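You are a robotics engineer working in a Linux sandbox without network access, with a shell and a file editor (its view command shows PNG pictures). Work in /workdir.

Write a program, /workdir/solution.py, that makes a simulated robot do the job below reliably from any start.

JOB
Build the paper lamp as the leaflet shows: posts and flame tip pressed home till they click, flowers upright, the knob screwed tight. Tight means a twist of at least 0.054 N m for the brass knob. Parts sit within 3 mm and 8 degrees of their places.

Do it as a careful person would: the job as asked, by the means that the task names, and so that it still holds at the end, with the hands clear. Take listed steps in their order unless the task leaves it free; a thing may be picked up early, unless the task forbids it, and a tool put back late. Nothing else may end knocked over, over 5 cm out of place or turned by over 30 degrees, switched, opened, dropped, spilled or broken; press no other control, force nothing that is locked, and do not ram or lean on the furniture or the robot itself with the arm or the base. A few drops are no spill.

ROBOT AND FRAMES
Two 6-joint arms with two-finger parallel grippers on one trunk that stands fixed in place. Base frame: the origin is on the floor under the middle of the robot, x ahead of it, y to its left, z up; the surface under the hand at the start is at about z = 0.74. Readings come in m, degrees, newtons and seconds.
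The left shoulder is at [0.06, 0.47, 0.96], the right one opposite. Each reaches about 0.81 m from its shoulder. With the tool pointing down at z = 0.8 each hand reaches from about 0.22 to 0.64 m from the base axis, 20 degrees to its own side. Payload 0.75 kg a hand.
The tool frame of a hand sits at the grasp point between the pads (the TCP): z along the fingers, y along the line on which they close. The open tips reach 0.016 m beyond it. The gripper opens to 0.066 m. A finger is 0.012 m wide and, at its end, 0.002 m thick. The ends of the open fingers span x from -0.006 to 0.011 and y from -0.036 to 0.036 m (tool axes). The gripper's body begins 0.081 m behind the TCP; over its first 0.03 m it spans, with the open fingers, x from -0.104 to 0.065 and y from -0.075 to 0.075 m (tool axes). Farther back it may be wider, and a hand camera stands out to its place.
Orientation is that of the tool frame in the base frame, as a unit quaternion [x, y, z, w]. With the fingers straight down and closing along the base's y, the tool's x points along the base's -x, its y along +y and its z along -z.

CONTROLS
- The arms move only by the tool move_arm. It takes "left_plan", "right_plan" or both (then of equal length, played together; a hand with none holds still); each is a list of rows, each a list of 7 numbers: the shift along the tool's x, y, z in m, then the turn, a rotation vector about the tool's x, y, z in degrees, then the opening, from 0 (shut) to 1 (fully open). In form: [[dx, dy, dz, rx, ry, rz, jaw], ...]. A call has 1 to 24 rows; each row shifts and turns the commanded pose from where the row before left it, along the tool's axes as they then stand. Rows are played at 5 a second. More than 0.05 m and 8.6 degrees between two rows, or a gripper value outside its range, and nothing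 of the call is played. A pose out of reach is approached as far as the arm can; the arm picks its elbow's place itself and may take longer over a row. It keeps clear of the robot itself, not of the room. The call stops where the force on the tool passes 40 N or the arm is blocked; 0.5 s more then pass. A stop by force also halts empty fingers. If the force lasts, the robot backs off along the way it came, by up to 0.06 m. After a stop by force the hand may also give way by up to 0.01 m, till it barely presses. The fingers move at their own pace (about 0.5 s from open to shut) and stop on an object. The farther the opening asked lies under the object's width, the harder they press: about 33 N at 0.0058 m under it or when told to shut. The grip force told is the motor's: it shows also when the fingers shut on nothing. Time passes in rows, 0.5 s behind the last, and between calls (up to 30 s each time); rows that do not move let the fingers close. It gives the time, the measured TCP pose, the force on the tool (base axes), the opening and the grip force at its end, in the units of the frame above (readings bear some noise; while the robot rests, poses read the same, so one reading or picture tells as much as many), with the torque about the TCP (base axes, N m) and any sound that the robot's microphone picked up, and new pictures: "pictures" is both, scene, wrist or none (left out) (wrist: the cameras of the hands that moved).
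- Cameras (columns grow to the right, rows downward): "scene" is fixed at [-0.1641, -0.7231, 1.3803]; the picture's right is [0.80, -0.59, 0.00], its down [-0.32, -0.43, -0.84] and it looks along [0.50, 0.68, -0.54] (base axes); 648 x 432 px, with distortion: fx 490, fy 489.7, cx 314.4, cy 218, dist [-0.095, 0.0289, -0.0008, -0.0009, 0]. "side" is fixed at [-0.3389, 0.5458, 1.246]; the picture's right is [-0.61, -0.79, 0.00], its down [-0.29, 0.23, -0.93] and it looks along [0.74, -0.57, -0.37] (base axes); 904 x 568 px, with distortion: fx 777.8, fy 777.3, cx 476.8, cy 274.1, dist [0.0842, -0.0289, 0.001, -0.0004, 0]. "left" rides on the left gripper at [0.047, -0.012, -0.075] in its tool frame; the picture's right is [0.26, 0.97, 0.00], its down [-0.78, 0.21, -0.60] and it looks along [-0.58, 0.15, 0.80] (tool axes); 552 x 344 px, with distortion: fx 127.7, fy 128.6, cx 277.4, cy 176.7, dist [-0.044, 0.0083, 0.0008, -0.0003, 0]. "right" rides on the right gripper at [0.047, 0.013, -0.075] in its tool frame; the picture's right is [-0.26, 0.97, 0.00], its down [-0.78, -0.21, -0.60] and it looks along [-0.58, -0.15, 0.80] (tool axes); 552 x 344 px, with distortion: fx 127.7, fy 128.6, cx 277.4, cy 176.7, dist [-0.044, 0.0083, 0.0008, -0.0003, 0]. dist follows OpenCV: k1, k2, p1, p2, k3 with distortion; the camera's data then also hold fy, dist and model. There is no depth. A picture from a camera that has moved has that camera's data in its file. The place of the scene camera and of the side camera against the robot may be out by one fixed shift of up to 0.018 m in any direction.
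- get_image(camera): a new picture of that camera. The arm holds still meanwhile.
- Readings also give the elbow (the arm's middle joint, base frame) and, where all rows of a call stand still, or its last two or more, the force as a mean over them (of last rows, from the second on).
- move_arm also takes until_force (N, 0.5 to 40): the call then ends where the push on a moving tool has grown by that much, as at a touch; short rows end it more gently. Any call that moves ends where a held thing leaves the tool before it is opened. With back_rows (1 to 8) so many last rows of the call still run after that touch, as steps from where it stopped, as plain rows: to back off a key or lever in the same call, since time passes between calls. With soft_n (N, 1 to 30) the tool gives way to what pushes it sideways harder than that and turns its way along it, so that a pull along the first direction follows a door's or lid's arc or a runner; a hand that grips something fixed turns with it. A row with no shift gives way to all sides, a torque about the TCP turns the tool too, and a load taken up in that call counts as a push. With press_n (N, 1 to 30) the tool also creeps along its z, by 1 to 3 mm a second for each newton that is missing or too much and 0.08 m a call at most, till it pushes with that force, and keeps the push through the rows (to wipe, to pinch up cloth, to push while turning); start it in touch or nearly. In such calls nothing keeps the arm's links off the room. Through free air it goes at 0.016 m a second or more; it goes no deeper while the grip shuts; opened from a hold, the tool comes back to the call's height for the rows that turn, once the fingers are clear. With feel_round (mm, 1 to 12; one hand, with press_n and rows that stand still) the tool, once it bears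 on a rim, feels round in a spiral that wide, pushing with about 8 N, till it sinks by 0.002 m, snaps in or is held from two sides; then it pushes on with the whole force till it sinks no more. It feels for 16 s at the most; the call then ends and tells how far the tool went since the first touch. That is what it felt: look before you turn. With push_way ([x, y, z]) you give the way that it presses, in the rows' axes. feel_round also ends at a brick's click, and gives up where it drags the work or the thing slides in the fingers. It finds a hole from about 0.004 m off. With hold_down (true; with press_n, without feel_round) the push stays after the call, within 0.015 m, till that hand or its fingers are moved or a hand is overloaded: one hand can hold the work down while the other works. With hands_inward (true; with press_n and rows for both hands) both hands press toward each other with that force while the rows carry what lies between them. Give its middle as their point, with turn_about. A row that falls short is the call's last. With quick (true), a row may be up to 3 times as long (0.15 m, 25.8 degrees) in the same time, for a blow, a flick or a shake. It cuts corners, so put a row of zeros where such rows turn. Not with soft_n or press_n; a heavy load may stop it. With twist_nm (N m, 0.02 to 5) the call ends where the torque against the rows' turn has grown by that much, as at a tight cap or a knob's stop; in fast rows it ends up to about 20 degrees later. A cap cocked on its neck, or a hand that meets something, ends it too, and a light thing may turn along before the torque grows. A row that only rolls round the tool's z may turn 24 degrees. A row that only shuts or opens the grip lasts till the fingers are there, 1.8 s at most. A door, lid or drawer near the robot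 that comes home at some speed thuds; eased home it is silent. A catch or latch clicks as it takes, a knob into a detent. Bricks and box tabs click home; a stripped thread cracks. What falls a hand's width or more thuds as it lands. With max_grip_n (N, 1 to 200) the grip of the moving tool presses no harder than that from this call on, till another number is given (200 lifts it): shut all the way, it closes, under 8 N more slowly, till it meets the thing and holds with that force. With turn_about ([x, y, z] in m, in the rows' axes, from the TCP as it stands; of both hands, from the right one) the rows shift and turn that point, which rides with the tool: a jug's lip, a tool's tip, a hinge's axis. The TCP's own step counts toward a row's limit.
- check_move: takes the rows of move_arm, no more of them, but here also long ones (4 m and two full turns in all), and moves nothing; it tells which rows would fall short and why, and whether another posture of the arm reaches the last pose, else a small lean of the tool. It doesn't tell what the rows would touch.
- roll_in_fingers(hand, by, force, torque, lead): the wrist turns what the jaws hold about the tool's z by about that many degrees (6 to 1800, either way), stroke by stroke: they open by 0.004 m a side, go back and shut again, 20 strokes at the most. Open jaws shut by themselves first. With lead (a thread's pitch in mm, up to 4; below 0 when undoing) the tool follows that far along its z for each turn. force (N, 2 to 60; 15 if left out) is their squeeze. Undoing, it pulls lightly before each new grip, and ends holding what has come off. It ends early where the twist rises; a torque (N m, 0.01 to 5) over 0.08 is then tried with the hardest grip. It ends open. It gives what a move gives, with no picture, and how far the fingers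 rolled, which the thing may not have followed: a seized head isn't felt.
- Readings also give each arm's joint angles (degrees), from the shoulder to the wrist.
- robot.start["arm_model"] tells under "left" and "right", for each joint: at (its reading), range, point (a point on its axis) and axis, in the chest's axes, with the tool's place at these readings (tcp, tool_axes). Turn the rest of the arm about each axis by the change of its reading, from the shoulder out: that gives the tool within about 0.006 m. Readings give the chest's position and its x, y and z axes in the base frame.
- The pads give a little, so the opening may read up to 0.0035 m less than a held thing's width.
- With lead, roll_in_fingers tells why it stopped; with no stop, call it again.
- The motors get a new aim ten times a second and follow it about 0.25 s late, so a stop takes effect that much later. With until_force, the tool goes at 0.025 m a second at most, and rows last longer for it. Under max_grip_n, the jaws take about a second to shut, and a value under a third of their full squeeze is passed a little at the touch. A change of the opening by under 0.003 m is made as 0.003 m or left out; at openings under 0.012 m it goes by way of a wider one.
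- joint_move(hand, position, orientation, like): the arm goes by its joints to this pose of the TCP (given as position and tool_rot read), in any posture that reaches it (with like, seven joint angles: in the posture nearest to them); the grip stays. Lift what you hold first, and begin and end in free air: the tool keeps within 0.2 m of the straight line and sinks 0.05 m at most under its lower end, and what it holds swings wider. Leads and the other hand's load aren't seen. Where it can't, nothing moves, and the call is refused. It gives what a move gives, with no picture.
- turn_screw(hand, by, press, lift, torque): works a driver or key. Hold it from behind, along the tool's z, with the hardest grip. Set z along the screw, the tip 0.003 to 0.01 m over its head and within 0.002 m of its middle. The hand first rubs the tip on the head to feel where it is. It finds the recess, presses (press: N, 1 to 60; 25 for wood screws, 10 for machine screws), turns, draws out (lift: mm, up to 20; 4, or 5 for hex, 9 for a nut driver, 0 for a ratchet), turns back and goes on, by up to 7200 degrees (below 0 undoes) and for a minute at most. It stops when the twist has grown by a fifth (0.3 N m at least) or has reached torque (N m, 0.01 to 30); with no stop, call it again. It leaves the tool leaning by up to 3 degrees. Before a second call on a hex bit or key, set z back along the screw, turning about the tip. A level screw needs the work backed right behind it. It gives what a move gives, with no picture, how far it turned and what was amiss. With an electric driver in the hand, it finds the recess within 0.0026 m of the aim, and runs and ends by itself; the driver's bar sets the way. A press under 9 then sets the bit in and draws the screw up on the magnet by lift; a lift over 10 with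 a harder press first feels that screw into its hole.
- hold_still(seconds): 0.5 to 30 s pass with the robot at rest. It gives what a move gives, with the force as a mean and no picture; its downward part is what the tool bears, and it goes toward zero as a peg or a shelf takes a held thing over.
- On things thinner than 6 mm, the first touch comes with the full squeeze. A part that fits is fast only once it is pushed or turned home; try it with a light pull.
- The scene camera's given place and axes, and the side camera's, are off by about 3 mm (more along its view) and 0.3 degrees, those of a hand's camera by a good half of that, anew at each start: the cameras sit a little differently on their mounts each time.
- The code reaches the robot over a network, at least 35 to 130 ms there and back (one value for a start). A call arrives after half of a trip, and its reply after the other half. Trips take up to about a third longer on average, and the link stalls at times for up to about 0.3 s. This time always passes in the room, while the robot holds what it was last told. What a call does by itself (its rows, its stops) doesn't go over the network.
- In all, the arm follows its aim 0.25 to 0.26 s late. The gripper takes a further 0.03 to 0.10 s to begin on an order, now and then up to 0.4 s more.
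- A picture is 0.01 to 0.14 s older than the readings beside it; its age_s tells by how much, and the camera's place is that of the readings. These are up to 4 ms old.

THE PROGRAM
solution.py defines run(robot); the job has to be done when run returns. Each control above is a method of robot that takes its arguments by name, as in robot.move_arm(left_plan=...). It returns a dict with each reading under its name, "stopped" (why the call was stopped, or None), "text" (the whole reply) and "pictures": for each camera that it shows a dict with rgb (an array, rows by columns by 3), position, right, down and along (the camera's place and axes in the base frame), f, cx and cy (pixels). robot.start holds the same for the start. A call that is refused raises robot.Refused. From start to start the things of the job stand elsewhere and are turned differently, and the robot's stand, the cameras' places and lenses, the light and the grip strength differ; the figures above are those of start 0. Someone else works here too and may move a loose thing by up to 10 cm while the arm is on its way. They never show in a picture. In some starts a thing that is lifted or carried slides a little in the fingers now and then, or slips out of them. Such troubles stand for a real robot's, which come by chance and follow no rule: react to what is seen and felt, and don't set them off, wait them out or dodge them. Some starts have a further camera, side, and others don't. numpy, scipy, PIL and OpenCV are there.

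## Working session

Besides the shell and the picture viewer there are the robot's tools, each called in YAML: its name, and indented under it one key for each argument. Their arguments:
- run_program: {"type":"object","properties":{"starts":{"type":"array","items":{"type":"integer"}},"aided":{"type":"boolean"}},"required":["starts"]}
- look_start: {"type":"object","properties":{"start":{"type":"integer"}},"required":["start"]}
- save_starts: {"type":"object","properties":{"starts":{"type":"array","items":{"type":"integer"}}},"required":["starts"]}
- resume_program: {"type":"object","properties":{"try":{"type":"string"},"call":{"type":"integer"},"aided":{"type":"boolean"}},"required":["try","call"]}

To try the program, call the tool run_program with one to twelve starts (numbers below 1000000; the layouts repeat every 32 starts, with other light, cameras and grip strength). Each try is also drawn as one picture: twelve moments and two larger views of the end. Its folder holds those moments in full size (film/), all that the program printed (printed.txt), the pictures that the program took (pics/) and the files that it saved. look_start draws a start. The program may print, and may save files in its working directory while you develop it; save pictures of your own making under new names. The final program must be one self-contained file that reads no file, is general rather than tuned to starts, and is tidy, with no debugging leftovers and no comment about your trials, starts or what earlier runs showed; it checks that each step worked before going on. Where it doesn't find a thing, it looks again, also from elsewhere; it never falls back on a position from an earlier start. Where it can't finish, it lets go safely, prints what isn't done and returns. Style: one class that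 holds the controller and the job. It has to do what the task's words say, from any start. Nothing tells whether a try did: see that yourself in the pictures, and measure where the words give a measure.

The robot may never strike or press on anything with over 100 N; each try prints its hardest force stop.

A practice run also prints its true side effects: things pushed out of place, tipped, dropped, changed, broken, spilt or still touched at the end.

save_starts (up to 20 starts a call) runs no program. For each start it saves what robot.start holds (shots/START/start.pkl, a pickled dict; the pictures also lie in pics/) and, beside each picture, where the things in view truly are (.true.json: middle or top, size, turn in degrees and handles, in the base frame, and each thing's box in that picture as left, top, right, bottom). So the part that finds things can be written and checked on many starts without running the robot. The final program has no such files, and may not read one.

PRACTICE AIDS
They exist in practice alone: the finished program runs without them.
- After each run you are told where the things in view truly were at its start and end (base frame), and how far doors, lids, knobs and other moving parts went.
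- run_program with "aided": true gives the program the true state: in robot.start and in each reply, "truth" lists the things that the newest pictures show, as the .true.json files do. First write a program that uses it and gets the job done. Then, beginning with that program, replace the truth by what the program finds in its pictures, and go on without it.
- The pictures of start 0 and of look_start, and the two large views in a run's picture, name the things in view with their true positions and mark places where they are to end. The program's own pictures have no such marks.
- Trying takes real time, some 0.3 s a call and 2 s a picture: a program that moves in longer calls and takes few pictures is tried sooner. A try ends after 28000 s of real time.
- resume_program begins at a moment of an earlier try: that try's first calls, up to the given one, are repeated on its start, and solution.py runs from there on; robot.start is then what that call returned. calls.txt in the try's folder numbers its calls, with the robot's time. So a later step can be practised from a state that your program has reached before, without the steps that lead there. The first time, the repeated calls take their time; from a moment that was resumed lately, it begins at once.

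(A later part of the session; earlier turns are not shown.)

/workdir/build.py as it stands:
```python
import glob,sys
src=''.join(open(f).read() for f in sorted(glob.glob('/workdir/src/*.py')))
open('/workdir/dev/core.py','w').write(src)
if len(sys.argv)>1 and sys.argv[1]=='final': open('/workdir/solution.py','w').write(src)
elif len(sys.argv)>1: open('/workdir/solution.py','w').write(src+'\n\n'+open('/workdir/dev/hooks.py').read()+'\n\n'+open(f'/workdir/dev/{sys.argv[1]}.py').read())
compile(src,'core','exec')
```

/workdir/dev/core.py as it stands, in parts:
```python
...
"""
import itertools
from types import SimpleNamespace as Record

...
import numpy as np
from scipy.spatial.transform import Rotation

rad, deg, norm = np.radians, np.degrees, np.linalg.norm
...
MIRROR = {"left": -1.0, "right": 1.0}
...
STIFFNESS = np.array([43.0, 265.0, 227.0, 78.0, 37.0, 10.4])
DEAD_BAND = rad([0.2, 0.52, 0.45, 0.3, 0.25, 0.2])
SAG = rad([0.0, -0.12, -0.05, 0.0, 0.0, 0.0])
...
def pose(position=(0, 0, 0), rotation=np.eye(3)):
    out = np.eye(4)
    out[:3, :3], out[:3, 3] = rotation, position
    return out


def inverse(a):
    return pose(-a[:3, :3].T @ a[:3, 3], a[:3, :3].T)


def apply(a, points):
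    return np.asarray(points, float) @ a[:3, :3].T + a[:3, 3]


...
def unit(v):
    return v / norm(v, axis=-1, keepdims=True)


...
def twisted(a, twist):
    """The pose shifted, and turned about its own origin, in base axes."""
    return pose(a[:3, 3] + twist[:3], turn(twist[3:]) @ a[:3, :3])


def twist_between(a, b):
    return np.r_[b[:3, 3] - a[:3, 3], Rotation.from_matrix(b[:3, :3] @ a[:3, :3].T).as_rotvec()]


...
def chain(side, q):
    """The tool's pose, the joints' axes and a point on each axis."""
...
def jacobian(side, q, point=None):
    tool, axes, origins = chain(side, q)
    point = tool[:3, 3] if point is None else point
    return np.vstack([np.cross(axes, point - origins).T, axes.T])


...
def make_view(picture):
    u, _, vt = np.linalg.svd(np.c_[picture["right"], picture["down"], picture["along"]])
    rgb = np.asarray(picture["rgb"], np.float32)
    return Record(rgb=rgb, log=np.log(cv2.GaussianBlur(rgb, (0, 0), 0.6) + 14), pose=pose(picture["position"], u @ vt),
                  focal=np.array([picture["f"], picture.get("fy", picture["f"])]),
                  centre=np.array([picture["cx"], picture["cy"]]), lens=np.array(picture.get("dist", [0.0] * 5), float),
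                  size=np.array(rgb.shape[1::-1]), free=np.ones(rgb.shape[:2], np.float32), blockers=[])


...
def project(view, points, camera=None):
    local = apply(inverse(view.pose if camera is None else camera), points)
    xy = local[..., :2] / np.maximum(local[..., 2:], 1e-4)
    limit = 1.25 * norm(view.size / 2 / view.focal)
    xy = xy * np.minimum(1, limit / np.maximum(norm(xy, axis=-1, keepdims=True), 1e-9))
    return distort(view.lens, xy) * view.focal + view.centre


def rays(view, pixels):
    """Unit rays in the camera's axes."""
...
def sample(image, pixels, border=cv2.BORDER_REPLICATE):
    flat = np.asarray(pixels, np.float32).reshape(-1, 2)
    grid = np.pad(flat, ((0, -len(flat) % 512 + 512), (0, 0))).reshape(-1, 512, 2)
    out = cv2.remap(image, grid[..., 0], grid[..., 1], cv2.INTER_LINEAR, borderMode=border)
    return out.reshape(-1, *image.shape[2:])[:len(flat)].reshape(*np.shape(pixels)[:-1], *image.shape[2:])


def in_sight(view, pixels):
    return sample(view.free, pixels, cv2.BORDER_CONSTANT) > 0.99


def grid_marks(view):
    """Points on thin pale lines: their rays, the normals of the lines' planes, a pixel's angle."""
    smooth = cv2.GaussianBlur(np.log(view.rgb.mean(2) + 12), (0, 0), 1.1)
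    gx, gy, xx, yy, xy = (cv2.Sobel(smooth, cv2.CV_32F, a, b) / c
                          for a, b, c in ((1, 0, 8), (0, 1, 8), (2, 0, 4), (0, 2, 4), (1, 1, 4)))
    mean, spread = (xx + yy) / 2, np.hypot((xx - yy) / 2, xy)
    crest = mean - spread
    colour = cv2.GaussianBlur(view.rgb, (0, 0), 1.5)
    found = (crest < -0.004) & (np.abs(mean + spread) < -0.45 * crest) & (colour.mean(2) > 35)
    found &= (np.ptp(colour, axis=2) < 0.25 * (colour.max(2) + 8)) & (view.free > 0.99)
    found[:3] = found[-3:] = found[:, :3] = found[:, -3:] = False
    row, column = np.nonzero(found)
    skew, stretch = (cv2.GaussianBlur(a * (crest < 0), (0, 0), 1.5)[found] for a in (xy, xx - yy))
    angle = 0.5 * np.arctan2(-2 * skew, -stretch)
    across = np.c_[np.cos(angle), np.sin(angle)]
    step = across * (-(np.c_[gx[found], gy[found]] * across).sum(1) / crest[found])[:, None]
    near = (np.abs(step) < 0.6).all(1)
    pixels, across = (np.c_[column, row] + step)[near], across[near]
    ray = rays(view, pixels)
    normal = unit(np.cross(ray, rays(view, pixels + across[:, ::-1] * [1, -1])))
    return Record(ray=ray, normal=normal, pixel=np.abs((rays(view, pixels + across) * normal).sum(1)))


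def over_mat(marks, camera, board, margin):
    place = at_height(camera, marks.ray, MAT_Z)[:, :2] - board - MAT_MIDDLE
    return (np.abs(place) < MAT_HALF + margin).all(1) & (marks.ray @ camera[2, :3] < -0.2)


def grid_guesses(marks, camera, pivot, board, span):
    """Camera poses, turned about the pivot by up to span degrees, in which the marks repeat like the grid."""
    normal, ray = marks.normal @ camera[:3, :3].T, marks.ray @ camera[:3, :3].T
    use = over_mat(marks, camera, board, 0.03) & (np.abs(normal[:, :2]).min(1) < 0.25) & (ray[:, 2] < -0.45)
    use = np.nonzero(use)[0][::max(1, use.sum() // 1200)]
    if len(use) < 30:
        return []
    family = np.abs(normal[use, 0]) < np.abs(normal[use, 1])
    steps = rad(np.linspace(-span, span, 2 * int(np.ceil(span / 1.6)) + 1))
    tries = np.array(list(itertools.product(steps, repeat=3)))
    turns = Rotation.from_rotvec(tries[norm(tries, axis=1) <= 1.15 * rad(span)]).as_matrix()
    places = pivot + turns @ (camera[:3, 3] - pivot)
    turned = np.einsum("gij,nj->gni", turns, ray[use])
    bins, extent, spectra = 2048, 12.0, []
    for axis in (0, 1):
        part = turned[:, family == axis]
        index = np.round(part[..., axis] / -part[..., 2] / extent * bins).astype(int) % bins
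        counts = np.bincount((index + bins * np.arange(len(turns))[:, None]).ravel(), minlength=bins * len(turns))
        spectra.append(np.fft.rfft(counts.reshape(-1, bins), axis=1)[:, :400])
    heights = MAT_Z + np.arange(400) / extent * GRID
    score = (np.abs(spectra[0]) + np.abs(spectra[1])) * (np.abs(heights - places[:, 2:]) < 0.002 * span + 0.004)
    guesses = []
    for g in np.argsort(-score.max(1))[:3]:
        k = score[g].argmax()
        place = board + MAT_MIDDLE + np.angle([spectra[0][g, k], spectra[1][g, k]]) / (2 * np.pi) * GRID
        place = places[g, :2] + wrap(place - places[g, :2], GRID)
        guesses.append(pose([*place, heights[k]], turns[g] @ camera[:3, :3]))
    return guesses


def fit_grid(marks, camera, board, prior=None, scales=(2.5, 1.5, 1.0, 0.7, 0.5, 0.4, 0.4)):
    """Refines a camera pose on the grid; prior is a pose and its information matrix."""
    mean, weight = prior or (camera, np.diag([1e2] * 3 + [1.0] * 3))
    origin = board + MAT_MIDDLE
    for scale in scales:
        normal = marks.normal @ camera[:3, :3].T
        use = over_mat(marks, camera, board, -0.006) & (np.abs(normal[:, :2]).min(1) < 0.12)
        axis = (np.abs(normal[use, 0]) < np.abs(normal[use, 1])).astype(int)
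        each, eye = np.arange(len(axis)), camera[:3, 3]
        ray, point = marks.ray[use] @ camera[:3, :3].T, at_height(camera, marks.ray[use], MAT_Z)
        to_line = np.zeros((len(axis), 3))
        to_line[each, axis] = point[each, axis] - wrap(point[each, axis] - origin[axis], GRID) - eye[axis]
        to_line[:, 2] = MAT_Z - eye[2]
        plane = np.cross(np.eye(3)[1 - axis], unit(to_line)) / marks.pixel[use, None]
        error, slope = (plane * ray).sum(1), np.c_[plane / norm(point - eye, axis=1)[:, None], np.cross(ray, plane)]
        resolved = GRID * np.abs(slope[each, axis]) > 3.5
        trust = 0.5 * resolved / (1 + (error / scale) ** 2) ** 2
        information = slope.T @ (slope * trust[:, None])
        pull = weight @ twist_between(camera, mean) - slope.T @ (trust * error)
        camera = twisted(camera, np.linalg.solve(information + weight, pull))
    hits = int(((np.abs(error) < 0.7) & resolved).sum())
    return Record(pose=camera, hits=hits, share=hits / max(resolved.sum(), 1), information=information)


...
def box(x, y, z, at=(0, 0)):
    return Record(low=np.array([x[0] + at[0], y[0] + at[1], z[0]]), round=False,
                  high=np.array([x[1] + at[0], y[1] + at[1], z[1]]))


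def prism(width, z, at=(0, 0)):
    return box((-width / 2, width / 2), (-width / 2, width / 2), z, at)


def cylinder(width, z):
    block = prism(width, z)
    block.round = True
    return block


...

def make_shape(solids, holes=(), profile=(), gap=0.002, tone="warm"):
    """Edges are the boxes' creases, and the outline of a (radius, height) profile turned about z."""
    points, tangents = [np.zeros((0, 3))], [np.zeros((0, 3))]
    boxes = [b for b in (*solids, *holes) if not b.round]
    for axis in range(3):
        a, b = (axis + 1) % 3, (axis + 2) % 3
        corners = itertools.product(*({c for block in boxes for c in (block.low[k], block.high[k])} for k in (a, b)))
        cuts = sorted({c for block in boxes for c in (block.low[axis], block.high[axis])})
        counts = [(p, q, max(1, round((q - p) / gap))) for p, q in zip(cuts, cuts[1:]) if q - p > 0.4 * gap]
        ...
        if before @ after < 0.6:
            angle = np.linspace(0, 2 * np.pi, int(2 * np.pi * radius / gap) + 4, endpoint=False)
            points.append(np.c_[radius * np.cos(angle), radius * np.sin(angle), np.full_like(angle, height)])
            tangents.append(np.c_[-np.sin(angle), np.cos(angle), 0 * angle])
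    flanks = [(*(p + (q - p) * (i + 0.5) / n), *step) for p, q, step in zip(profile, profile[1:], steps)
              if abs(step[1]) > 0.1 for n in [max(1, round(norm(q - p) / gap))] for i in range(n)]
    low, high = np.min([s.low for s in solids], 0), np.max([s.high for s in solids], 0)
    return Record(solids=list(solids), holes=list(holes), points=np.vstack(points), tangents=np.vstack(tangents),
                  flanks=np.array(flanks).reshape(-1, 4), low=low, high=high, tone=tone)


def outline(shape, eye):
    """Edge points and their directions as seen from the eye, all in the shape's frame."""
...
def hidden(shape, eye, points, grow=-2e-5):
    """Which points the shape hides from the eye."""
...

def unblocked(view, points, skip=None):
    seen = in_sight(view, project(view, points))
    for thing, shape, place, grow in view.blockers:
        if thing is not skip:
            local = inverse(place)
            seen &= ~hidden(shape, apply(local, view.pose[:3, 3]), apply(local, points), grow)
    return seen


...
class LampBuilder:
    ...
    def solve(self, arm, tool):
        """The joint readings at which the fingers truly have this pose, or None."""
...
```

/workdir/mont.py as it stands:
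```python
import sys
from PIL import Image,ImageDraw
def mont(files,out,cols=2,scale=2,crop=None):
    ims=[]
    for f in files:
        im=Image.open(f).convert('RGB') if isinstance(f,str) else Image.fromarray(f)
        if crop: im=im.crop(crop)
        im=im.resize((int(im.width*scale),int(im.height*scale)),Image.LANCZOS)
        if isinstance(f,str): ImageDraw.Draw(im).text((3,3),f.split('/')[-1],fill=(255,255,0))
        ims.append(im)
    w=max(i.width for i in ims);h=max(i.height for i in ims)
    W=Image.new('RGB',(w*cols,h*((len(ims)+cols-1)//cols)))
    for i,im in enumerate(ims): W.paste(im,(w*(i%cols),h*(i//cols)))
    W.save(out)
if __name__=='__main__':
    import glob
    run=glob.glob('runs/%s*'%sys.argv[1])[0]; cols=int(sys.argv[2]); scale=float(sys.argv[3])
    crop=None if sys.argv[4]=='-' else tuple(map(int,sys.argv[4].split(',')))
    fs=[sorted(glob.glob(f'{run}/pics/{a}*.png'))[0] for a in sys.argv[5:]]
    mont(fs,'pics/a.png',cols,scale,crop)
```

View /workdir/pics/a.png

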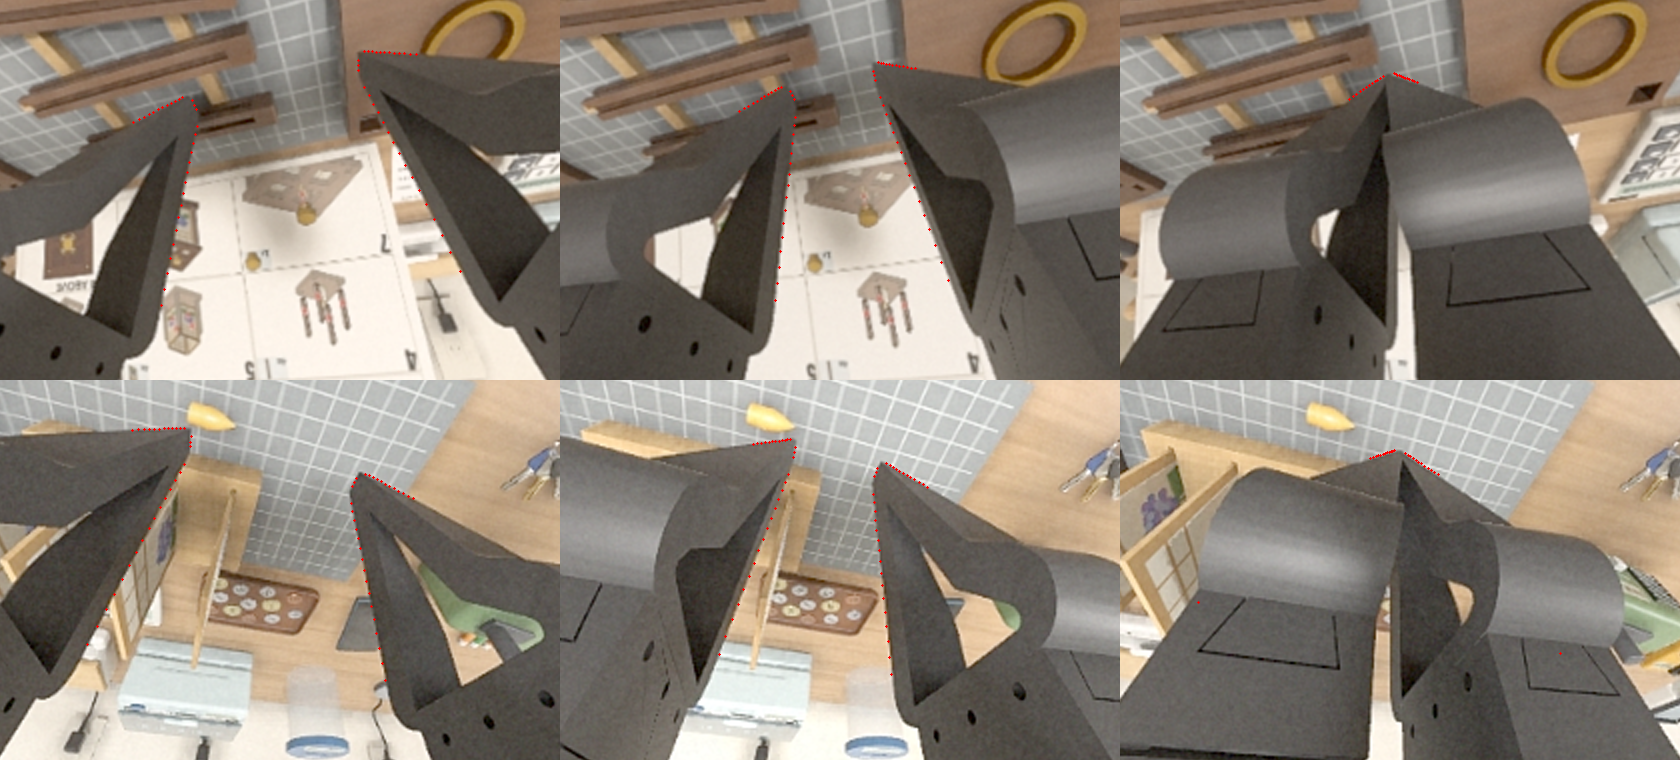

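```bash
cd /workdir && cat > dev/t19.py <<'EOF'
import pickle,numpy as np,sys
sys.path.insert(0,'dev');sys.path.insert(0,'.')
from core import *
np.set_printoptions(precision=1,suppress=True,linewidth=200)
L=pickle.load(open(f'runs/006_start14/log.pkl','rb'))
v=make_view(L[14]['pic']); v.pose=L[14]['mount'].copy(); v.pose[:3,3]=[.0466,.0125,-.0742]
def tri(obs):
    A=[];b=[]
    for sg,w,px in obs:
        d=v.pose[:3,:3]@rays(v,np.array(px)/2+60-0.25); o=(v.pose[:3,3]-[0,sg*w/2,0])*[1,sg,1]; d=d*[1,sg,1]
        M=np.eye(3)-np.outer(d,d);A.append(M);b.append(M@o)
    x=np.linalg.lstsq(np.vstack(A),np.concatenate(b),rcond=None); return x[0]*1e3,np.sqrt(x[1])*1e3
o=.066
print('bulge in',tri([(-1,o,(150,287)),(-1,0,(350,250)),(1,0,(425,233)),(1,o,(715,177))]))
print('bulge out',tri([(-1,o,(55,318)),(-1,0,(232,270)),(1,0,(562,199))]))
print('bulge low in',tri([(-1,o,(130,392)),(-1,0,(350,366)),(1,0,(455,350)),(1,o,(793,297))]))
print('bulge low out',tri([(-1,o,(38,403)),(-1,0,(213,381)),(1,0,(628,325))]))
print('corner',tri([(-1,o,(298,453)),(-1,0,(432,445)),(1,o,(655,420))]))
print('window corner',tri([(-1,o,(290,437)),(-1,0,(426,423)),(1,o,(661,400))]))
print('window tip',tri([(-1,o,(338,237)),(1,o,(541,190))]))
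print('block end out',tri([(-1,0,(135,510)),(1,0,(738,485))]))
print('block end in',tri([(-1,0,(333,512)),(1,0,(458,500))]))
print('block far in',tri([(-1,o,(260,533)),(1,o,(738,526))]))
print('kink',tri([(-1,o,(200,283)),(1,o,(672,180))]))
EOF
python3 dev/t19.py
```

```text
bulge in (array([ 28.5,   5.7, -48.3]), array([2.1]))
bulge out (array([ 29.9,  21.9, -50.2]), array([1.6]))
bulge low in (array([ 19.7,   7. , -59.4]), array([2.]))
bulge low out (array([ 20.3,  25.4, -59.6]), array([0.3]))
corner (array([-19. ,   5.7, -58.1]), array([0.5]))
window corner (array([-14.6,   6.2, -55.8]), array([1.1]))
window tip (array([ 2.1,  2.5, -1.6]), array([0.3]))
block end out (array([ 18.6,  26.5, -71.2]), array([0.]))
block end in (array([ 14.7,   6.2, -70.9]), array([0.4]))
block far in (array([-19.9,   9.2, -71. ]), array([0.2]))
kink (array([ 22.8,   9.2, -40.5]), array([0.2]))
```

```bash
cd /workdir && cat > dev/t20.py <<'EOF'
import pickle,numpy as np,sys,glob,json
sys.path.insert(0,'dev');sys.path.insert(0,'.')
from mont import mont
ims=[]
for s in range(0,20):
    st=pickle.load(open(f'shots/{s}/start.pkl','rb'))
    ims.append(st['pictures']['right']['rgb'][:220,60:500])
mont(ims,'pics/a.png',5,0.85)
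EOF
python3 dev/t20.py
```

```text
(no output)
```

View /workdir/pics/a.png

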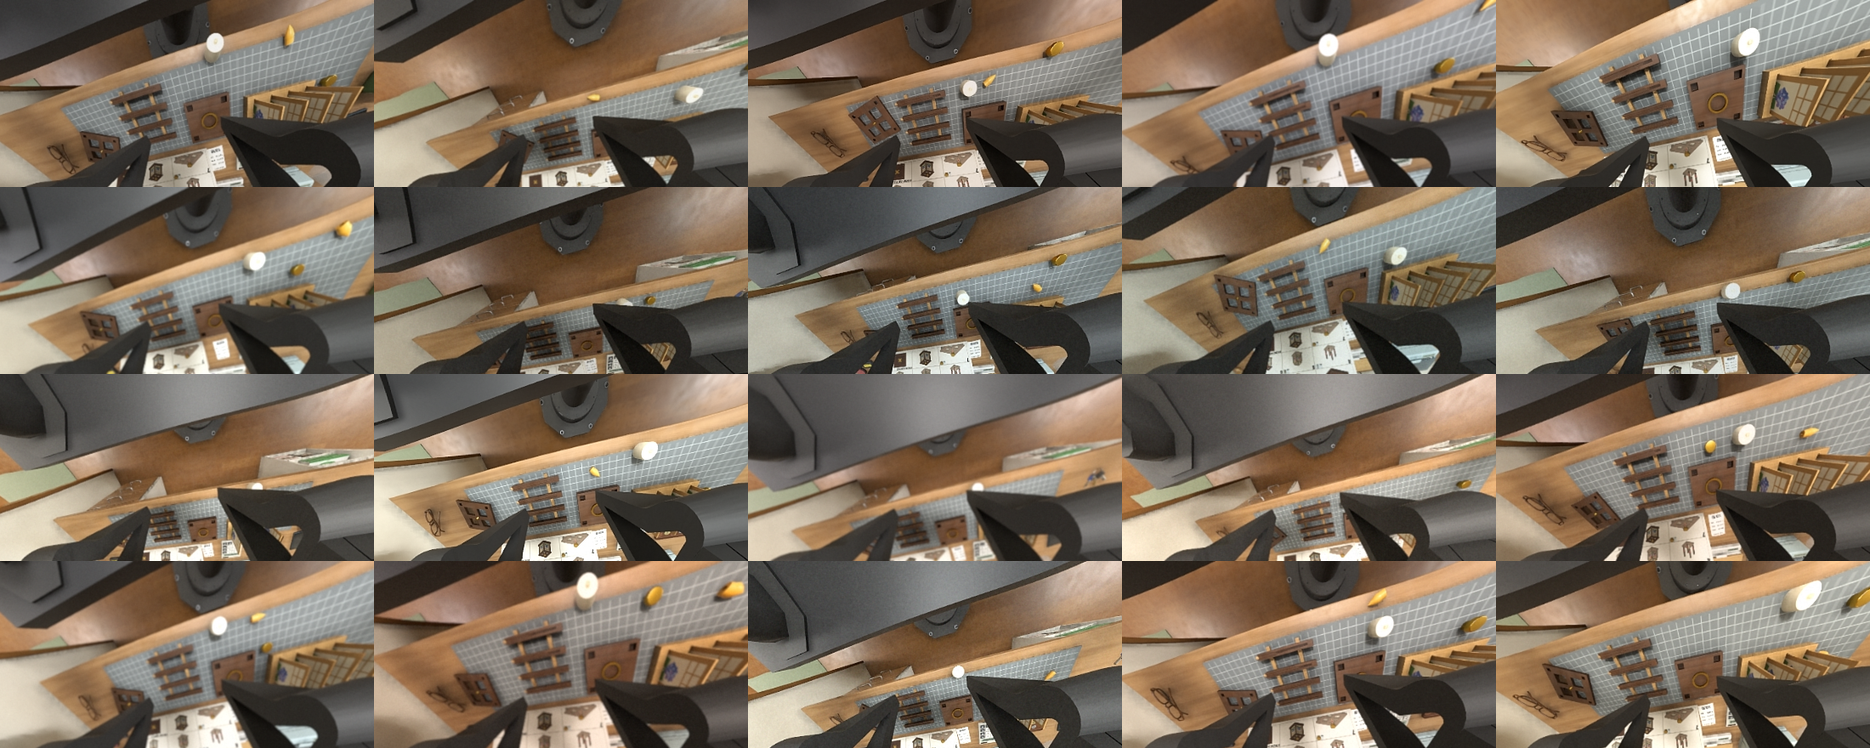

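```bash
cd /workdir && cat > dev/t21.py <<'EOF'
import json,glob,numpy as np,collections
np.set_printoptions(precision=3,suppress=True,linewidth=200)
D=collections.defaultdict(list)
for s in range(20):
    T=[t for f in glob.glob(f'shots/{s}/pics/*.true.json') for t in json.load(open(f))['things']]
    b=[t for t in T if t['name']=='grey craft board'][0]['centre']; B=np.array([b[0]+.035,b[1],0])
    for t in T:
        if 'size' in t and 'centre' in t: D[t['name']].append((np.array(t['centre'])-B,t['size'],t.get('foot_top_z',[0,0])[1],t.get('yaw',0)))
for n,v in D.items():
    c=np.array([a[0] for a in v]); print(n,len(v),c.min(0),c.max(0),v[0][1],max(a[2] for a in v),min(a[3] for a in v),max(a[3] for a in v))
EOF
python3 dev/t21.py
```

```text
Traceback (most recent call last):
  File "/workdir/dev/t21.py", line 6, in <module>
    b=[t for t in T if t['name']=='grey craft board'][0]['centre']; B=np.array([b[0]+.035,b[1],0])
      ~~~~~~~~~~~~~~~~~~~~~~~~~~~~~~~~~~~~~~~~~~~~~~~^^^
IndexError: list index out of range
```

```bash
cd /workdir && sed -i "s/b=\[t for t in T if t\['name'\]=='grey craft board'\]\[0\]\['centre'\]; B=np.array(\[b\[0\]+.035,b\[1\],0\])/b=[t for t in T if t['name']=='lamp base'][0]['centre']; B=np.array([b[0],b[1],0])/" dev/t21.py && python3 dev/t21.py
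```

```text
battery candle 80 [-0.176 -0.054  0.769] [-0.079  0.219  0.773] [0.038, 0.038, 0.05] 0.801 -171.0 165.0
paper pane 320 [0.015 0.135 0.815] [0.015 0.279 0.815] [0.09, 0.004, 0.13] 0.88 0.0 0.0
lattice lid 80 [-0.092 -0.448  0.757] [ 0.024 -0.363  0.758] [0.128, 0.128, 0.02] 0.776 -116.0 172.0
flame tip 80 [-0.176 -0.052  0.748] [0.016 0.355 0.757] [0.018, 0.018, 0.035] 0.771 -141.0 162.0
grooved post 320 [-0.125 -0.189  0.766] [ 0.019 -0.189  0.766] [0.016, 0.016, 0.155] 0.774 -151.0 -137.0
brass knob 80 [-0.168  0.     0.751] [0.008 0.356 0.759] [0.028, 0.028, 0.022] 0.773 -174.0 162.0
lamp base 80 [0.    0.    0.762] [0.    0.    0.762] [0.132, 0.132, 0.029] 0.777 -90.0 -90.0
grey craft board 76 [-0.035  0.     0.758] [-0.035  0.     0.758] [0.88, 0.24, 0.036] 0.776 -90.0 -90.0
bunch of keys 8 [-0.071  0.529  0.743] [-0.069  0.573  0.743] [0.07, 0.064, 0.007] 0.747 -5.0 22.0
lamp leaflet 16 [ 0.198 -0.277  0.873] [ 0.209 -0.228  0.873] [0.42, 0.193, 0.265] 1.005 -91.0 -90.0
fifty yen coin 8 [0.135 0.312 0.745] [0.141 0.348 0.745] [0.021, 0.021, 0.002] 0.746 -31.0 141.0
```

```bash
cd /workdir && mkdir -p old && cp -r src old/src1 && python3 - <<'EOF'
s=open('src/10_head.py').read()
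a=s.index("DEAD_BAND =")
s=s[:a]+'''LINK_WEIGHTS = 9.81 * np.array([0.8, 0.85, 0.9])
SAG = rad([0.0, -0.138, -0.108, -0.556, -0.357, 0.0])
DEAD_BAND = rad([0.146, 0.177, 0.43, 0.176, 0.207, 0.184])
BAND_GROWTH = rad([0.0, 0.086, 0.0, 0.1, 0.04, 0.0])
FULL_OPENING = 0.066

# A finger, from its inner tip's plane outward: two convex bodies and its outline as the hand camera sees it.
FINGER_BODIES = [1e-3 * np.array(corners) for corners in (
    [(x, y, 16) for x in (-0.6, 9.3) for y in (0, 1.6)]
    + [(20.4, 21, -35), (23, 5, -40), (-23.7, 6.3, -50), (-20, 6, -59), (-22, 25, -59), (24, 25, -59)],
    [(x, y, z) for x, z in ((22, -42), (28.5, -47.5), (31, -54), (20, -82), (-20, -82), (-20, -58)) for y in (5.5, 26)])]
FINGER_OUTLINE = 1e-3 * np.array([[(-2.4, 0.5, 10.7), (-22.5, 6.0, -46.7)], [(2, 0, 16), (7, 0, 16)],
                                  [(9.6, 2.2, 14.5), (14.3, 10.3, -7)]])

# The board's frame has the base frame's axes and heights; its origin is under the lamp base's place on the mat.
DESK_Z, MAT_Z, GRID = 0.74, 0.748, 0.02
MAT_MIDDLE, MAT_HALF = np.array([-0.035, 0.0]), np.array([0.12, 0.44])
DESK_EDGE = -0.19
'''
s=s.replace("from scipy.spatial.transform","from scipy.spatial import ConvexHull\nfrom scipy.spatial.transform").replace("import itertools\n","import functools\nimport itertools\n")
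open('src/10_head.py','w').write(s)

s=open('src/20_geom.py').read()
s+='''

def joints_near(side, q, tool, trust):
    """Joint angles q, refined by a reading of the tool's pose that has this trust per m and per rad."""
    weight = np.repeat(trust, 3)
    for _ in range(2):
        slope, miss = jacobian(side, q) * weight[:, None], twist_between(chain(side, q)[0], tool) * weight
        q = q + np.linalg.solve(slope.T @ slope + np.eye(6) * 1e6, slope.T @ miss)
    return q


def dead_band(side, q):
    """The middle and the half width of the lead that each joint needs; both grow with the weight it bears."""
    tool, axes, origins = chain(side, q)
    centres = [(origins[0] + origins[2]) / 2, (origins[2] + origins[3]) / 2, origins[3] + 0.09 * tool[:3, 2]]
    load = np.zeros(6)
    for centre, weight, count in zip(centres, LINK_WEIGHTS, (2, 4, 6)):
        load[:count] += (axes * np.cross(centre - origins, -Z * weight)).sum(1)[:count]
    return SAG * load, DEAD_BAND + BAND_GROWTH * np.abs(load)


def hand_spheres(opening):
    """Rows of centre and radius that fill the hand, in its tool frame."""
    along = np.linspace(0, 1, 13)[:, None] ** 1.7
    finger = np.vstack([np.array([tip, 1.2, 14.8, 1.4]) * (1 - along) + np.array([root, 15.5, -55, 10.5]) * along
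                        for tip, root in ((0.6, -13), (8.1, 21))] + [(-8, 16, -72, 13), (8, 16, -72, 13)])
    finger[:, 1] += 500 * opening
    body = [np.linspace((x, -64, -90, 14), (x, 64, -90, 14), 9) for x in (-9, 13)]
    body += [[(54, y, -82, 17), (40, y, -98, 14), (-88, y, -118, 24), (-60, y, -118, 24)] for y in (-10, 10)]
    body.append(np.linspace((0, 0, -122, 34), (0, 0, -200, 38), 4))
    return 1e-3 * np.vstack([finger, finger * [1, -1, 1, 1], *body])
'''
open('src/20_geom.py','w').write(s)

s=open('src/30_camera.py').read()
s=s.replace('''    return Record(rgb=rgb, log=np.log(cv2.GaussianBlur(rgb, (0, 0), 0.6) + 14), pose=pose(picture["position"], u @ vt),
''','''    return Record(rgb=rgb, soft=cv2.GaussianBlur(rgb, (0, 0), 0.6) + 14, pose=pose(picture["position"], u @ vt),
''').replace("blockers=[])","blockers=[],\n                  grey=np.full(3, 128.0))")
s=s.replace('''def grid_marks(view):''','''def past_fingers(view, eye, opening):
    """The mask of the pixels that a hand's own fingers leave free; eye is the camera in the tool frame."""
    pixels = np.stack(np.meshgrid(*(np.arange(0.5, size, 2) for size in view.size)), -1)
    ways = (rays(view, pixels) @ eye[:3, :3].T).astype(np.float32)
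    free = ways[..., 2] > 0.03
    for corners, side in itertools.product(FINGER_BODIES, (-1, 1)):
        planes = ConvexHull((corners + Y * opening / 2) * [1, side, 1]).equations
        rate = ways @ planes[:, :3].T.astype(np.float32)
        reach = (0.0007 - planes[:, 3] - planes[:, :3] @ eye[:3, 3]) / np.where(rate == 0, 1e-9, rate)
        free &= np.where(rate < 0, reach, 0).max(-1) > np.where(rate > 0, reach, 1).min(-1)
    return cv2.resize(free.astype(np.float32), tuple(view.size))


def grid_marks(view):''')
s=s.replace("def over_mat(marks, camera, board, margin):","def over_mat(marks, camera, margin):").replace("[:, :2] - board - MAT_MIDDLE","[:, :2] - MAT_MIDDLE")
s=s.replace("def grid_guesses(marks, camera, pivot, board, span):","def grid_guesses(marks, camera, pivot, span):").replace("over_mat(marks, camera, board, ","over_mat(marks, camera, ").replace("place = board + MAT_MIDDLE + np","place = MAT_MIDDLE + np")
s=s.replace("def fit_grid(marks, camera, board, prior","def fit_grid(marks, camera, prior").replace("    origin = board + MAT_MIDDLE\n","").replace("origin[axis]","MAT_MIDDLE[axis]")
s=s.replace("return Record(ray=ray, normal=normal, pixel=","return Record(ray=ray, normal=normal, at=pixels, pixel=")
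s=s.replace('''    hits = int(((np.abs(error) < 0.7) & resolved).sum())
    return Record(pose=camera, hits=hits, share=hits / max(resolved.sum(), 1), information=information)
''','''    hits = (np.abs(error) < 0.7) & resolved
    return Record(pose=camera, hits=int(hits.sum()), share=hits.sum() / max(resolved.sum(), 1), points=point[hits],
                  information=information)
''')
s=s.replace("normal=normal, at=pixels, pixel=","normal=normal, pixel=")
open('src/30_camera.py','w').write(s)

s=open('src/40_shape.py').read()
a=s.index("def unblocked(")
s=s[:a]+'''def distance(shape, points):
    """How far points lie outside a shape's solids."""
    nearest = np.inf
    for block in shape.solids:
        local = points - (block.low + block.high) / 2
        over = np.abs(local) - (block.high - block.low) / 2
        if block.round:
            over = np.stack([norm(local[..., :2], axis=-1) - block.high[0], over[..., 2]], -1)
        nearest = np.minimum(nearest, norm(np.maximum(over, 0), axis=-1) + np.minimum(over.max(-1), 0))
    return nearest


def unblocked(view, points, things):
    """Which points are in the picture and behind none of the things."""
    seen = in_sight(view, project(view, points))
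    for thing in things:
        local = inverse(thing.pose)
        seen &= ~hidden(thing.shape, apply(local, view.pose[:3, 3]), apply(local, points), thing.grow)
    return seen


def visible_edges(view, group):
    """The edge points of a group of things that a view shows: places, directions, whether on warm wood."""
    names = [thing.name for thing in group]
    others, found = [thing for thing in view.blockers if thing.name not in names], []
    for thing in group:
        eye = apply(inverse(thing.pose), view.pose[:3, 3])
        points, tangents = outline(thing.shape, eye)
        seen = ~hidden(thing.shape, eye, points)
        points, tangents = apply(thing.pose, points[seen]), tangents[seen] @ thing.pose[:3, :3].T
        seen = unblocked(view, points, others + [other for other in group if other is not thing])
        found.append((points[seen], tangents[seen], np.full(seen.sum(), thing.shape.warm)))
    return [np.concatenate(column) for column in zip(*found)]


def edge_profiles(view, points, tangents, warm, pivot, reach):
    """For each edge point: how a twist about the pivot moves it, and the picture's edge strength across it."""
    pixels = project(view, points)
    gain = np.stack([(project(view, points + 1e-5 * axis) - pixels) / 1e-5 for axis in np.eye(3)], -1)
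    along = np.einsum("nij,nj->ni", gain, tangents)
    length = np.maximum(norm(along, axis=1), 1e-9)
    along /= length[:, None]
    across = along[:, ::-1] * [1, -1]
    shift = np.einsum("ni,nij->nj", across, gain)
    line = pixels[:, None] + across[:, None] * np.arange(-reach - 1.5, reach + 1.6, 0.5)[:, None]
    colour = sum(sample(view.soft, line + k * along[:, None]) for k in (-1, 0, 1)) / 3
    slope = (colour[:, 4:-2] - colour[:, 2:-4]) * 2 / (colour[:, 6:] + colour[:, :-6])
    grey = slope.mean(-1)
    strength = np.sqrt(grey ** 2 + 1.5 * ((slope - grey[..., None]) ** 2).sum(-1))
    warmth = np.log(colour[..., 0] / colour[..., 2] * view.grey[2] / view.grey[0])
    gate = np.where(warm[:, None], np.clip((np.maximum(warmth[:, 6:], warmth[:, :-6]) - 0.1) / 0.12, 0.1, 1), 1)
    gate = gate * in_sight(view, line[:, 3:-3])
    return Record(slope=np.c_[shift, np.cross(points - pivot, shift)], strength=strength,
                  step=norm(colour[:, 4:-2] - colour[:, 2:-4], axis=-1), score=gate * strength / (strength + 0.06),
                  weight=np.minimum(length * 0.001, 1))


def nearest_edges(edges, width):
    """The offset in pixels of the likeliest edge on each profile, and its score."""
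    s = edges.step
    offsets = (np.arange(s.shape[1]) - s.shape[1] // 2) * 0.5
    merit = (edges.score * np.sqrt(edges.strength) * np.exp(-0.5 * (offsets / width) ** 2))[:, 1:-1]
    merit = merit * (s[:, 1:-1] >= s[:, :-2]) * (s[:, 1:-1] > s[:, 2:])
    each, k = np.arange(len(s)), merit.argmax(1) + 1
    left, middle, right = s[each, k - 1], s[each, k], s[each, k + 1]
    fine = np.clip(0.25 * (left - right) / np.minimum(left - 2 * middle + right, -1e-9), -0.25, 0.25)
    return offsets[k] + fine, edges.score[each, k] * (merit.max(1) > 0)


def best_shift(edges, slope):
    """A random search, from coarse to fine, for the amounts that lay the profiles' middles on edges."""
    every = max(1, len(slope) // 400)
    score = (edges.score * edges.weight[:, None])[::every].astype(np.float32)
    slope, rng, size = slope[::every].astype(np.float32), np.random.default_rng(0), slope.shape[1]
    tries, spread = np.vstack([np.zeros(size), rng.normal(size=(2000, size))]), 1.0
    for blur in (3.0, 2.0, 1.2, 0.8, 0.5):
        table = cv2.GaussianBlur(score, (15, 1), blur)
        table -= table.mean(1, keepdims=True)
        index = np.clip(2 * tries.astype(np.float32) @ slope.T + table.shape[1] / 2, 0, table.shape[1] - 1)
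        merit = table[np.arange(len(table)), index.astype(int)].mean(1) - 0.002 * (tries ** 2).sum(1)
        best, spread = tries[np.argsort(-merit)[:30]], spread * 0.55
        noise = rng.normal(size=(750, size)) * spread * rng.uniform(0.1, 1, (750, 1))
        tries = np.vstack([best, np.repeat(best, 25, 0) + noise])
    return best[0]


def fit_edges(views, group, freedom, pivot=None):
    """Fits a rigid group of things to the views; the columns of freedom are the twists it may be off by."""
    pivot = group[0].pose[:3, 3] if pivot is None else pivot

    def motion(amount):
        return twisted(pose(pivot), freedom @ amount) @ pose(-pivot)

    def gather(amount, reach):
        moved = [copy_at(thing, motion(amount) @ thing.pose) for thing in group]
        edges = [vars(edge_profiles(view, *visible_edges(view, moved), pivot, reach)) for view in views]
        edges = Record(**{key: np.concatenate([each[key] for each in edges]) for key in edges[0]})
        return edges, edges.slope @ freedom

    amount = np.zeros(freedom.shape[1])
    failed = Record(motion=np.eye(4), pose=group[0].pose, quality=0.0, count=0, amount=amount, sigma=amount + 1)
    edges, slope = gather(amount, 1)
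    if len(slope) < 8:
        return failed
    reach = min(np.ceil(2.5 * np.percentile(norm(slope, axis=1), 90)) + 2, 24)
    amount = best_shift(*gather(amount, reach))
    for width, scale in ((1.5, 1.0), (1.0, 0.6), (0.8, 0.45)):
        edges, slope = gather(amount, 3)
        if len(slope) < 8:
            return failed
        (offset, score), step = nearest_edges(edges, width), np.zeros_like(amount)
        for _ in range(4):
            trust = 2 * edges.weight * score ** 2 / (1 + ((offset - slope @ step) / scale) ** 2) ** 2
            information = slope.T @ (slope * trust[:, None]) + np.eye(len(amount))
            step = np.linalg.solve(information, slope.T @ (trust * offset) - amount)
        amount = amount + step
    matched = (np.abs(offset - slope @ step) < 0.8) & (score > 0.25)
    return Record(motion=motion(amount), pose=motion(amount) @ group[0].pose, amount=amount,
                  quality=float(edges.weight @ matched / edges.weight.sum()), count=int(matched.sum()),
                  sigma=np.sqrt(np.diag(np.linalg.inv(information))))


def leeway(shift, tilt, spin, axes=np.eye(3)):
    """Twists along and about the given axes: shifts in m, tilts (about x and y) and spin (about z) in degrees."""
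    sizes = np.r_[np.broadcast_to(shift, 3), rad(np.broadcast_to(tilt, 2)), rad(spin)]
    return (np.kron(np.eye(2), axes) * sizes)[:, sizes > 0]


def make_thing(name, shape, place=None, grow=-2e-5):
    return Record(name=name, shape=shape, pose=place, grow=grow)


def copy_at(thing, place):
    return make_thing(thing.name, thing.shape, place, thing.grow)
'''
s=s.replace('gap=0.002, tone="warm"','gap=0.002, warm=True').replace("tone=tone","warm=warm")
open('src/40_shape.py','w').write(s)
EOF
cat > src/50_parts.py <<'EOF'


# The parts. Each has its origin in the middle of its underside and z up.

def turned(profile, warm=True):
    """A shape turned from a (radius, height) profile."""
    solids = [cylinder(2 * min(a[0], b[0]) + abs(a[0] - b[0]) * 0.5 - 2e-4, (a[1], b[1]))
              for a, b in zip(profile, profile[1:]) if b[1] > a[1]]
    return make_shape(solids, [], profile, 0.0015, warm)


CORNERS = [(0.05 * i, 0.05 * j) for i in (-1, 1) for j in (-1, 1)]
BASE_TOP, SOCKET_DEPTH, POST_TOP, GROOVE = 0.022, 0.012, 0.145, 0.0028
BASE = make_shape([prism(0.132, (0, BASE_TOP)), cylinder(0.0515, (0, 0.029))],
                  [prism(0.0169, (BASE_TOP - SOCKET_DEPTH, 0.03), at) for at in CORNERS]
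                  + [cylinder(0.0405, (BASE_TOP, 0.03))],
                  [(0.03, BASE_TOP), (0.026, BASE_TOP), (0.026, 0.029), (0.02, 0.029), (0.02, BASE_TOP), (0, BASE_TOP)])
POST = make_shape([prism(0.016, (0, POST_TOP)), cylinder(0.0078, (0, 0.154))],
                  [box(*pair, (0.013, 0.146)) for side in ((0.004, 0.009), (-0.009, -0.004))
                   for pair in ((side, (-GROOVE, GROOVE)), ((-GROOVE, GROOVE), side))],
                  [(0.004, POST_TOP), (0.004, 0.154), (0.003, 0.155), (0, 0.155)])
PANE = make_shape([box((-0.045, 0.045), (-0.002, 0.002), (0, 0.13))])
LID = make_shape([prism(0.128, (0, 0.01)), cylinder(0.0058, (0, 0.02))],
                 [prism(0.0098, (-0.001, 0.011), at) for at in CORNERS]
                 + [prism(0.033, (-0.001, 0.011), 0.49 * np.array(at)) for at in CORNERS],
                 [(0.003, 0.01), (0.003, 0.02), (0, 0.02)])
CANDLE = turned([(0, 0), (0.019, 0), (0.019, 0.04), (0.003, 0.04), (0.003, 0.05), (0, 0.05)], warm=False)
FLAME = turned([(0, 0), (0.008, 0), (0.009, 0.008), (0.0085, 0.016), (0.005, 0.026), (0.0005, 0.035), (0, 0.035)])
KNOB = turned([(0, 0), (0.014, 0), (0.014, 0.022), (0, 0.022)])

# The board with its rack and rails, the room round it, and a hand as it blocks a view.
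RACK = box((-0.04, 0.07), (0.11, 0.305), (MAT_Z, 0.776))
BOARD = make_shape([RACK] + [box((-0.15, 0.045), (y - 0.005, y + 0.005), (MAT_Z, 0.758)) for y in (-0.23, -0.15)])
ROOM = Record(solids=[box((DESK_EDGE, 0.6), (-0.9, 0.9), (0.6, DESK_Z)),
                      box(*np.c_[MAT_MIDDLE - MAT_HALF, MAT_MIDDLE + MAT_HALF], (0.6, MAT_Z)),
                      box((0.1, 0.6), (-0.9, 0.9), (0.6, 0.78)), box((0.17, 0.6), (-0.9, 0.9), (0.6, 0.9)),
                      box((0.12, 0.6), (-0.5, 0), (0.6, 0.86)), box((0.15, 0.6), (-0.5, 0), (0.6, 1.01)),
                      box((DESK_EDGE, 0.6), (0.47, 0.9), (0.6, 0.87)), box((DESK_EDGE, 0.6), (-0.9, -0.56), (0.6, 0.8)),
                      box((-0.12, 0.6), (-0.9, -0.68), (0.97, 1.3)), box((0.25, 0.6), (-0.9, 0.9), (0.6, 2))])


def hand_shape(opening):
    blocks = [box((-0.02, 0.025), (-0.075, 0.075), (-0.1, -0.075)), box((-0.105, 0.068), (-0.024, 0.024), (-0.14, -0.068)),
              prism(0.075, (-0.5, -0.1))]
    for depth, side in itertools.product(np.arange(0.008, 0.095, 0.008), (-1, 1)):
        size = min(depth, 0.07)
        across = sorted(side * (opening / 2 + np.array([0.0, 0.002 + 0.35 * size])))
        blocks.append(box((-0.001 - 0.33 * size, 0.01 + 0.3 * size), across, (0.016 - depth, 0.024 - depth)))
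    return Record(solids=blocks, holes=[], low=np.array([-0.105, -0.075, -0.5]), high=np.array([0.068, 0.075, 0.016]))


def finger_edges(opening):
    """The outline of both fingers, as a shape without a body."""
    lines = np.vstack([(FINGER_OUTLINE + Y * opening / 2) * [1, side, 1] for side in (-1, 1)])
    counts = np.ceil(norm(lines[:, 1] - lines[:, 0], axis=1) / 0.002).astype(int)
    return Record(points=np.vstack([np.linspace(*line, n) for line, n in zip(lines, counts)]),
                  tangents=np.repeat(unit(lines[:, 1] - lines[:, 0]), counts, 0), flanks=np.zeros((0, 4)),
                  solids=[], holes=[], low=np.zeros(3), high=np.zeros(3), warm=False)


def board_likeness(view, shifts):
    """How well warm wood and grey mat in a view match the board's plan, for each shift of the camera."""
    points = np.array([(x, y, MAT_Z) for x in np.arange(-0.18, 0.1, 0.01) for y in np.arange(-0.455, 0.46, 0.014)])
    warm = (np.abs(points[:, :2] - MAT_MIDDLE) > MAT_HALF).any(1)
    points[warm, 2] = DESK_Z
    for block in (*BOARD.solids, prism(0.132, (0, MAT_Z + BASE_TOP))):
        on = ((points[:, :2] > block.low[:2]) & (points[:, :2] < block.high[:2])).all(1)
        points[on, 2], warm[on] = block.high[2], True
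    pixels = project(view, points - np.asarray(shifts)[:, None])
    colour = sample(view.soft, pixels)
    weight = in_sight(view, pixels) * (colour.mean(-1) > 60) + 1e-6
    warmth = np.log(colour[..., 0] / colour[..., 2])
    a, b = (c - (c * weight).sum(1, keepdims=True) / weight.sum(1, keepdims=True) for c in (warmth, warm + 0 * warmth))
    return (a * b * weight).sum(1) / np.sqrt((a * a * weight).sum(1) * len(points) + 1e-9)
EOF
cat > dev/t22.py <<'EOF'
import pickle,numpy as np,sys,glob,json,time
sys.path.insert(0,'dev');sys.path.insert(0,'.')
from core import *
np.set_printoptions(precision=0,suppress=True,linewidth=200)
S=np.array([(-x,-y,0) for x in np.arange(0.34,0.67,0.02) for y in np.arange(-0.25,0.21,0.02)])
for s in range(20):
    st=pickle.load(open(f'shots/{s}/start.pkl','rb')); T=json.load(open(glob.glob(f'shots/{s}/pics/*.true.json')[0]))['things']
    b=np.array([t for t in T if t['name']=='lamp base'][0]['centre']); tot=0;o=[];t=time.time()
    for n,p in st['pictures'].items():
        v=make_view(p)
        if n in MIRROR:
            read = pose(st[n + "_position"], Rotation.from_quat(st[n + "_tool_rot"]).as_matrix()); v.free=past_fingers(v,inverse(read)@v.pose,0.066)
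        l=board_likeness(v,S); tot=tot+l*(n!='side'); o.append('%s %s %.2f'%(n,(-S[l.argmax()]-b)[:2]*1e3,l.max()))
    print(s,(-S[tot.argmax()]-b)[:2]*1e3,o,'%.1f'%(time.time()-t))
EOF
python3 build.py && python3 dev/t22.py
```

```text
0 [  0. -30.] ['scene [  0. -10.] 0.23', 'right [ 20. -30.] 0.25', 'left [-20. -30.] 0.22', 'side [-40. -10.] 0.18'] 0.7
1 [-10. -10.] ['scene [-10. -10.] 0.34', 'right [-30.  10.] 0.22', 'left [-30.  30.] 0.15', 'side [-10. -10.] 0.27'] 0.7
2 [10. -0.] ['scene [10. -0.] 0.26', 'right [ 10. -20.] 0.21', 'left [-10. -20.] 0.24', 'side [10. -0.] 0.27'] 0.6
3 [10. -0.] ['scene [10. -0.] 0.26', 'right [10. -0.] 0.17', 'left [-10. -20.] 0.24', 'side [10. -0.] 0.22'] 0.5
4 [-10.  -0.] ['scene [10. -0.] 0.32', 'right [-10.  -0.] 0.26', 'left [-10.  20.] 0.25', 'side [10. 20.] 0.24'] 0.6
5 [-10. -10.] ['scene [ 10. -10.] 0.32', 'right [-10.  10.] 0.26', 'left [-10. -30.] 0.24', 'side [ 10. -30.] 0.17'] 0.6
6 [10. 10.] ['scene [-10.  10.] 0.29', 'right [ 10. -30.] 0.26', 'left [10. 10.] 0.23', 'side [-10. -10.] 0.24'] 0.5
7 [-10. -10.] ['scene [ 10. -10.] 0.25', 'right [-10.  10.] 0.26', 'left [ 10. -10.] 0.30', 'side [10. 10.] 0.22'] 0.5
8 [ 10. -10.] ['scene [ 10. -10.] 0.32', 'right [-30.  10.] 0.25', 'left [10. 10.] 0.27', 'side [30. 10.] 0.21'] 0.5
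9 [-10.  -0.] ['scene [-10.  -0.] 0.29', 'right [-10.  -0.] 0.23', 'left [-50.  -0.] 0.21', 'side [ 10. -20.] 0.25'] 0.5
10 [-10. -10.] ['scene [-10.  10.] 0.30', 'right [-10. -10.] 0.20', 'left [10. 10.] 0.21', 'side [-10. -10.] 0.26'] 0.5
11 [10. -0.] ['scene [10. -0.] 0.35', 'right [10. -0.] 0.23', 'left [-10.  20.] 0.26', 'side [10. -0.] 0.30'] 0.5
12 [ 0. 10.] ['scene [ 0. 10.] 0.29', 'right [ 20. -30.] 0.24', 'left [20. 10.] 0.27', 'side [  0. -10.] 0.28'] 0.5
13 [-20.  -0.] ['scene [ 0. -0.] 0.26', 'right [20. 20.] 0.19', 'left [-20.  -0.] 0.28', 'side [ 0. -0.] 0.30'] 0.5
14 [  0. -10.] ['scene [ 0. 10.] 0.27', 'right [  0. -10.] 0.25', 'left [ 0. 10.] 0.19', 'side [  0. -10.] 0.20'] 0.5
15 [-10. -10.] ['scene [ 10. -10.] 0.29', 'right [-10.  10.] 0.26', 'left [ 10. -10.] 0.22', 'side [-10. -10.] 0.19'] 0.5
16 [ 0. 20.] ['scene [ 0. -0.] 0.28', 'right [ 0. 20.] 0.20', 'left [ 0. 20.] 0.27', 'side [  0. -20.] 0.18'] 0.6
17 [ 0. -0.] ['scene [ 0. -0.] 0.29', 'right [20. -0.] 0.26', 'left [-40. -40.] 0.25', 'side [ 0. -0.] 0.27'] 0.6
18 [10. -0.] ['scene [10. -0.] 0.30', 'right [10. -0.] 0.24', 'left [-10.  -0.] 0.24', 'side [10. -0.] 0.19'] 0.6
19 [-20. -10.] ['scene [ 0. 10.] 0.34', 'right [-20. -10.] 0.25', 'left [-20. -30.] 0.28', 'side [ 0. 10.] 0.27'] 0.6
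```

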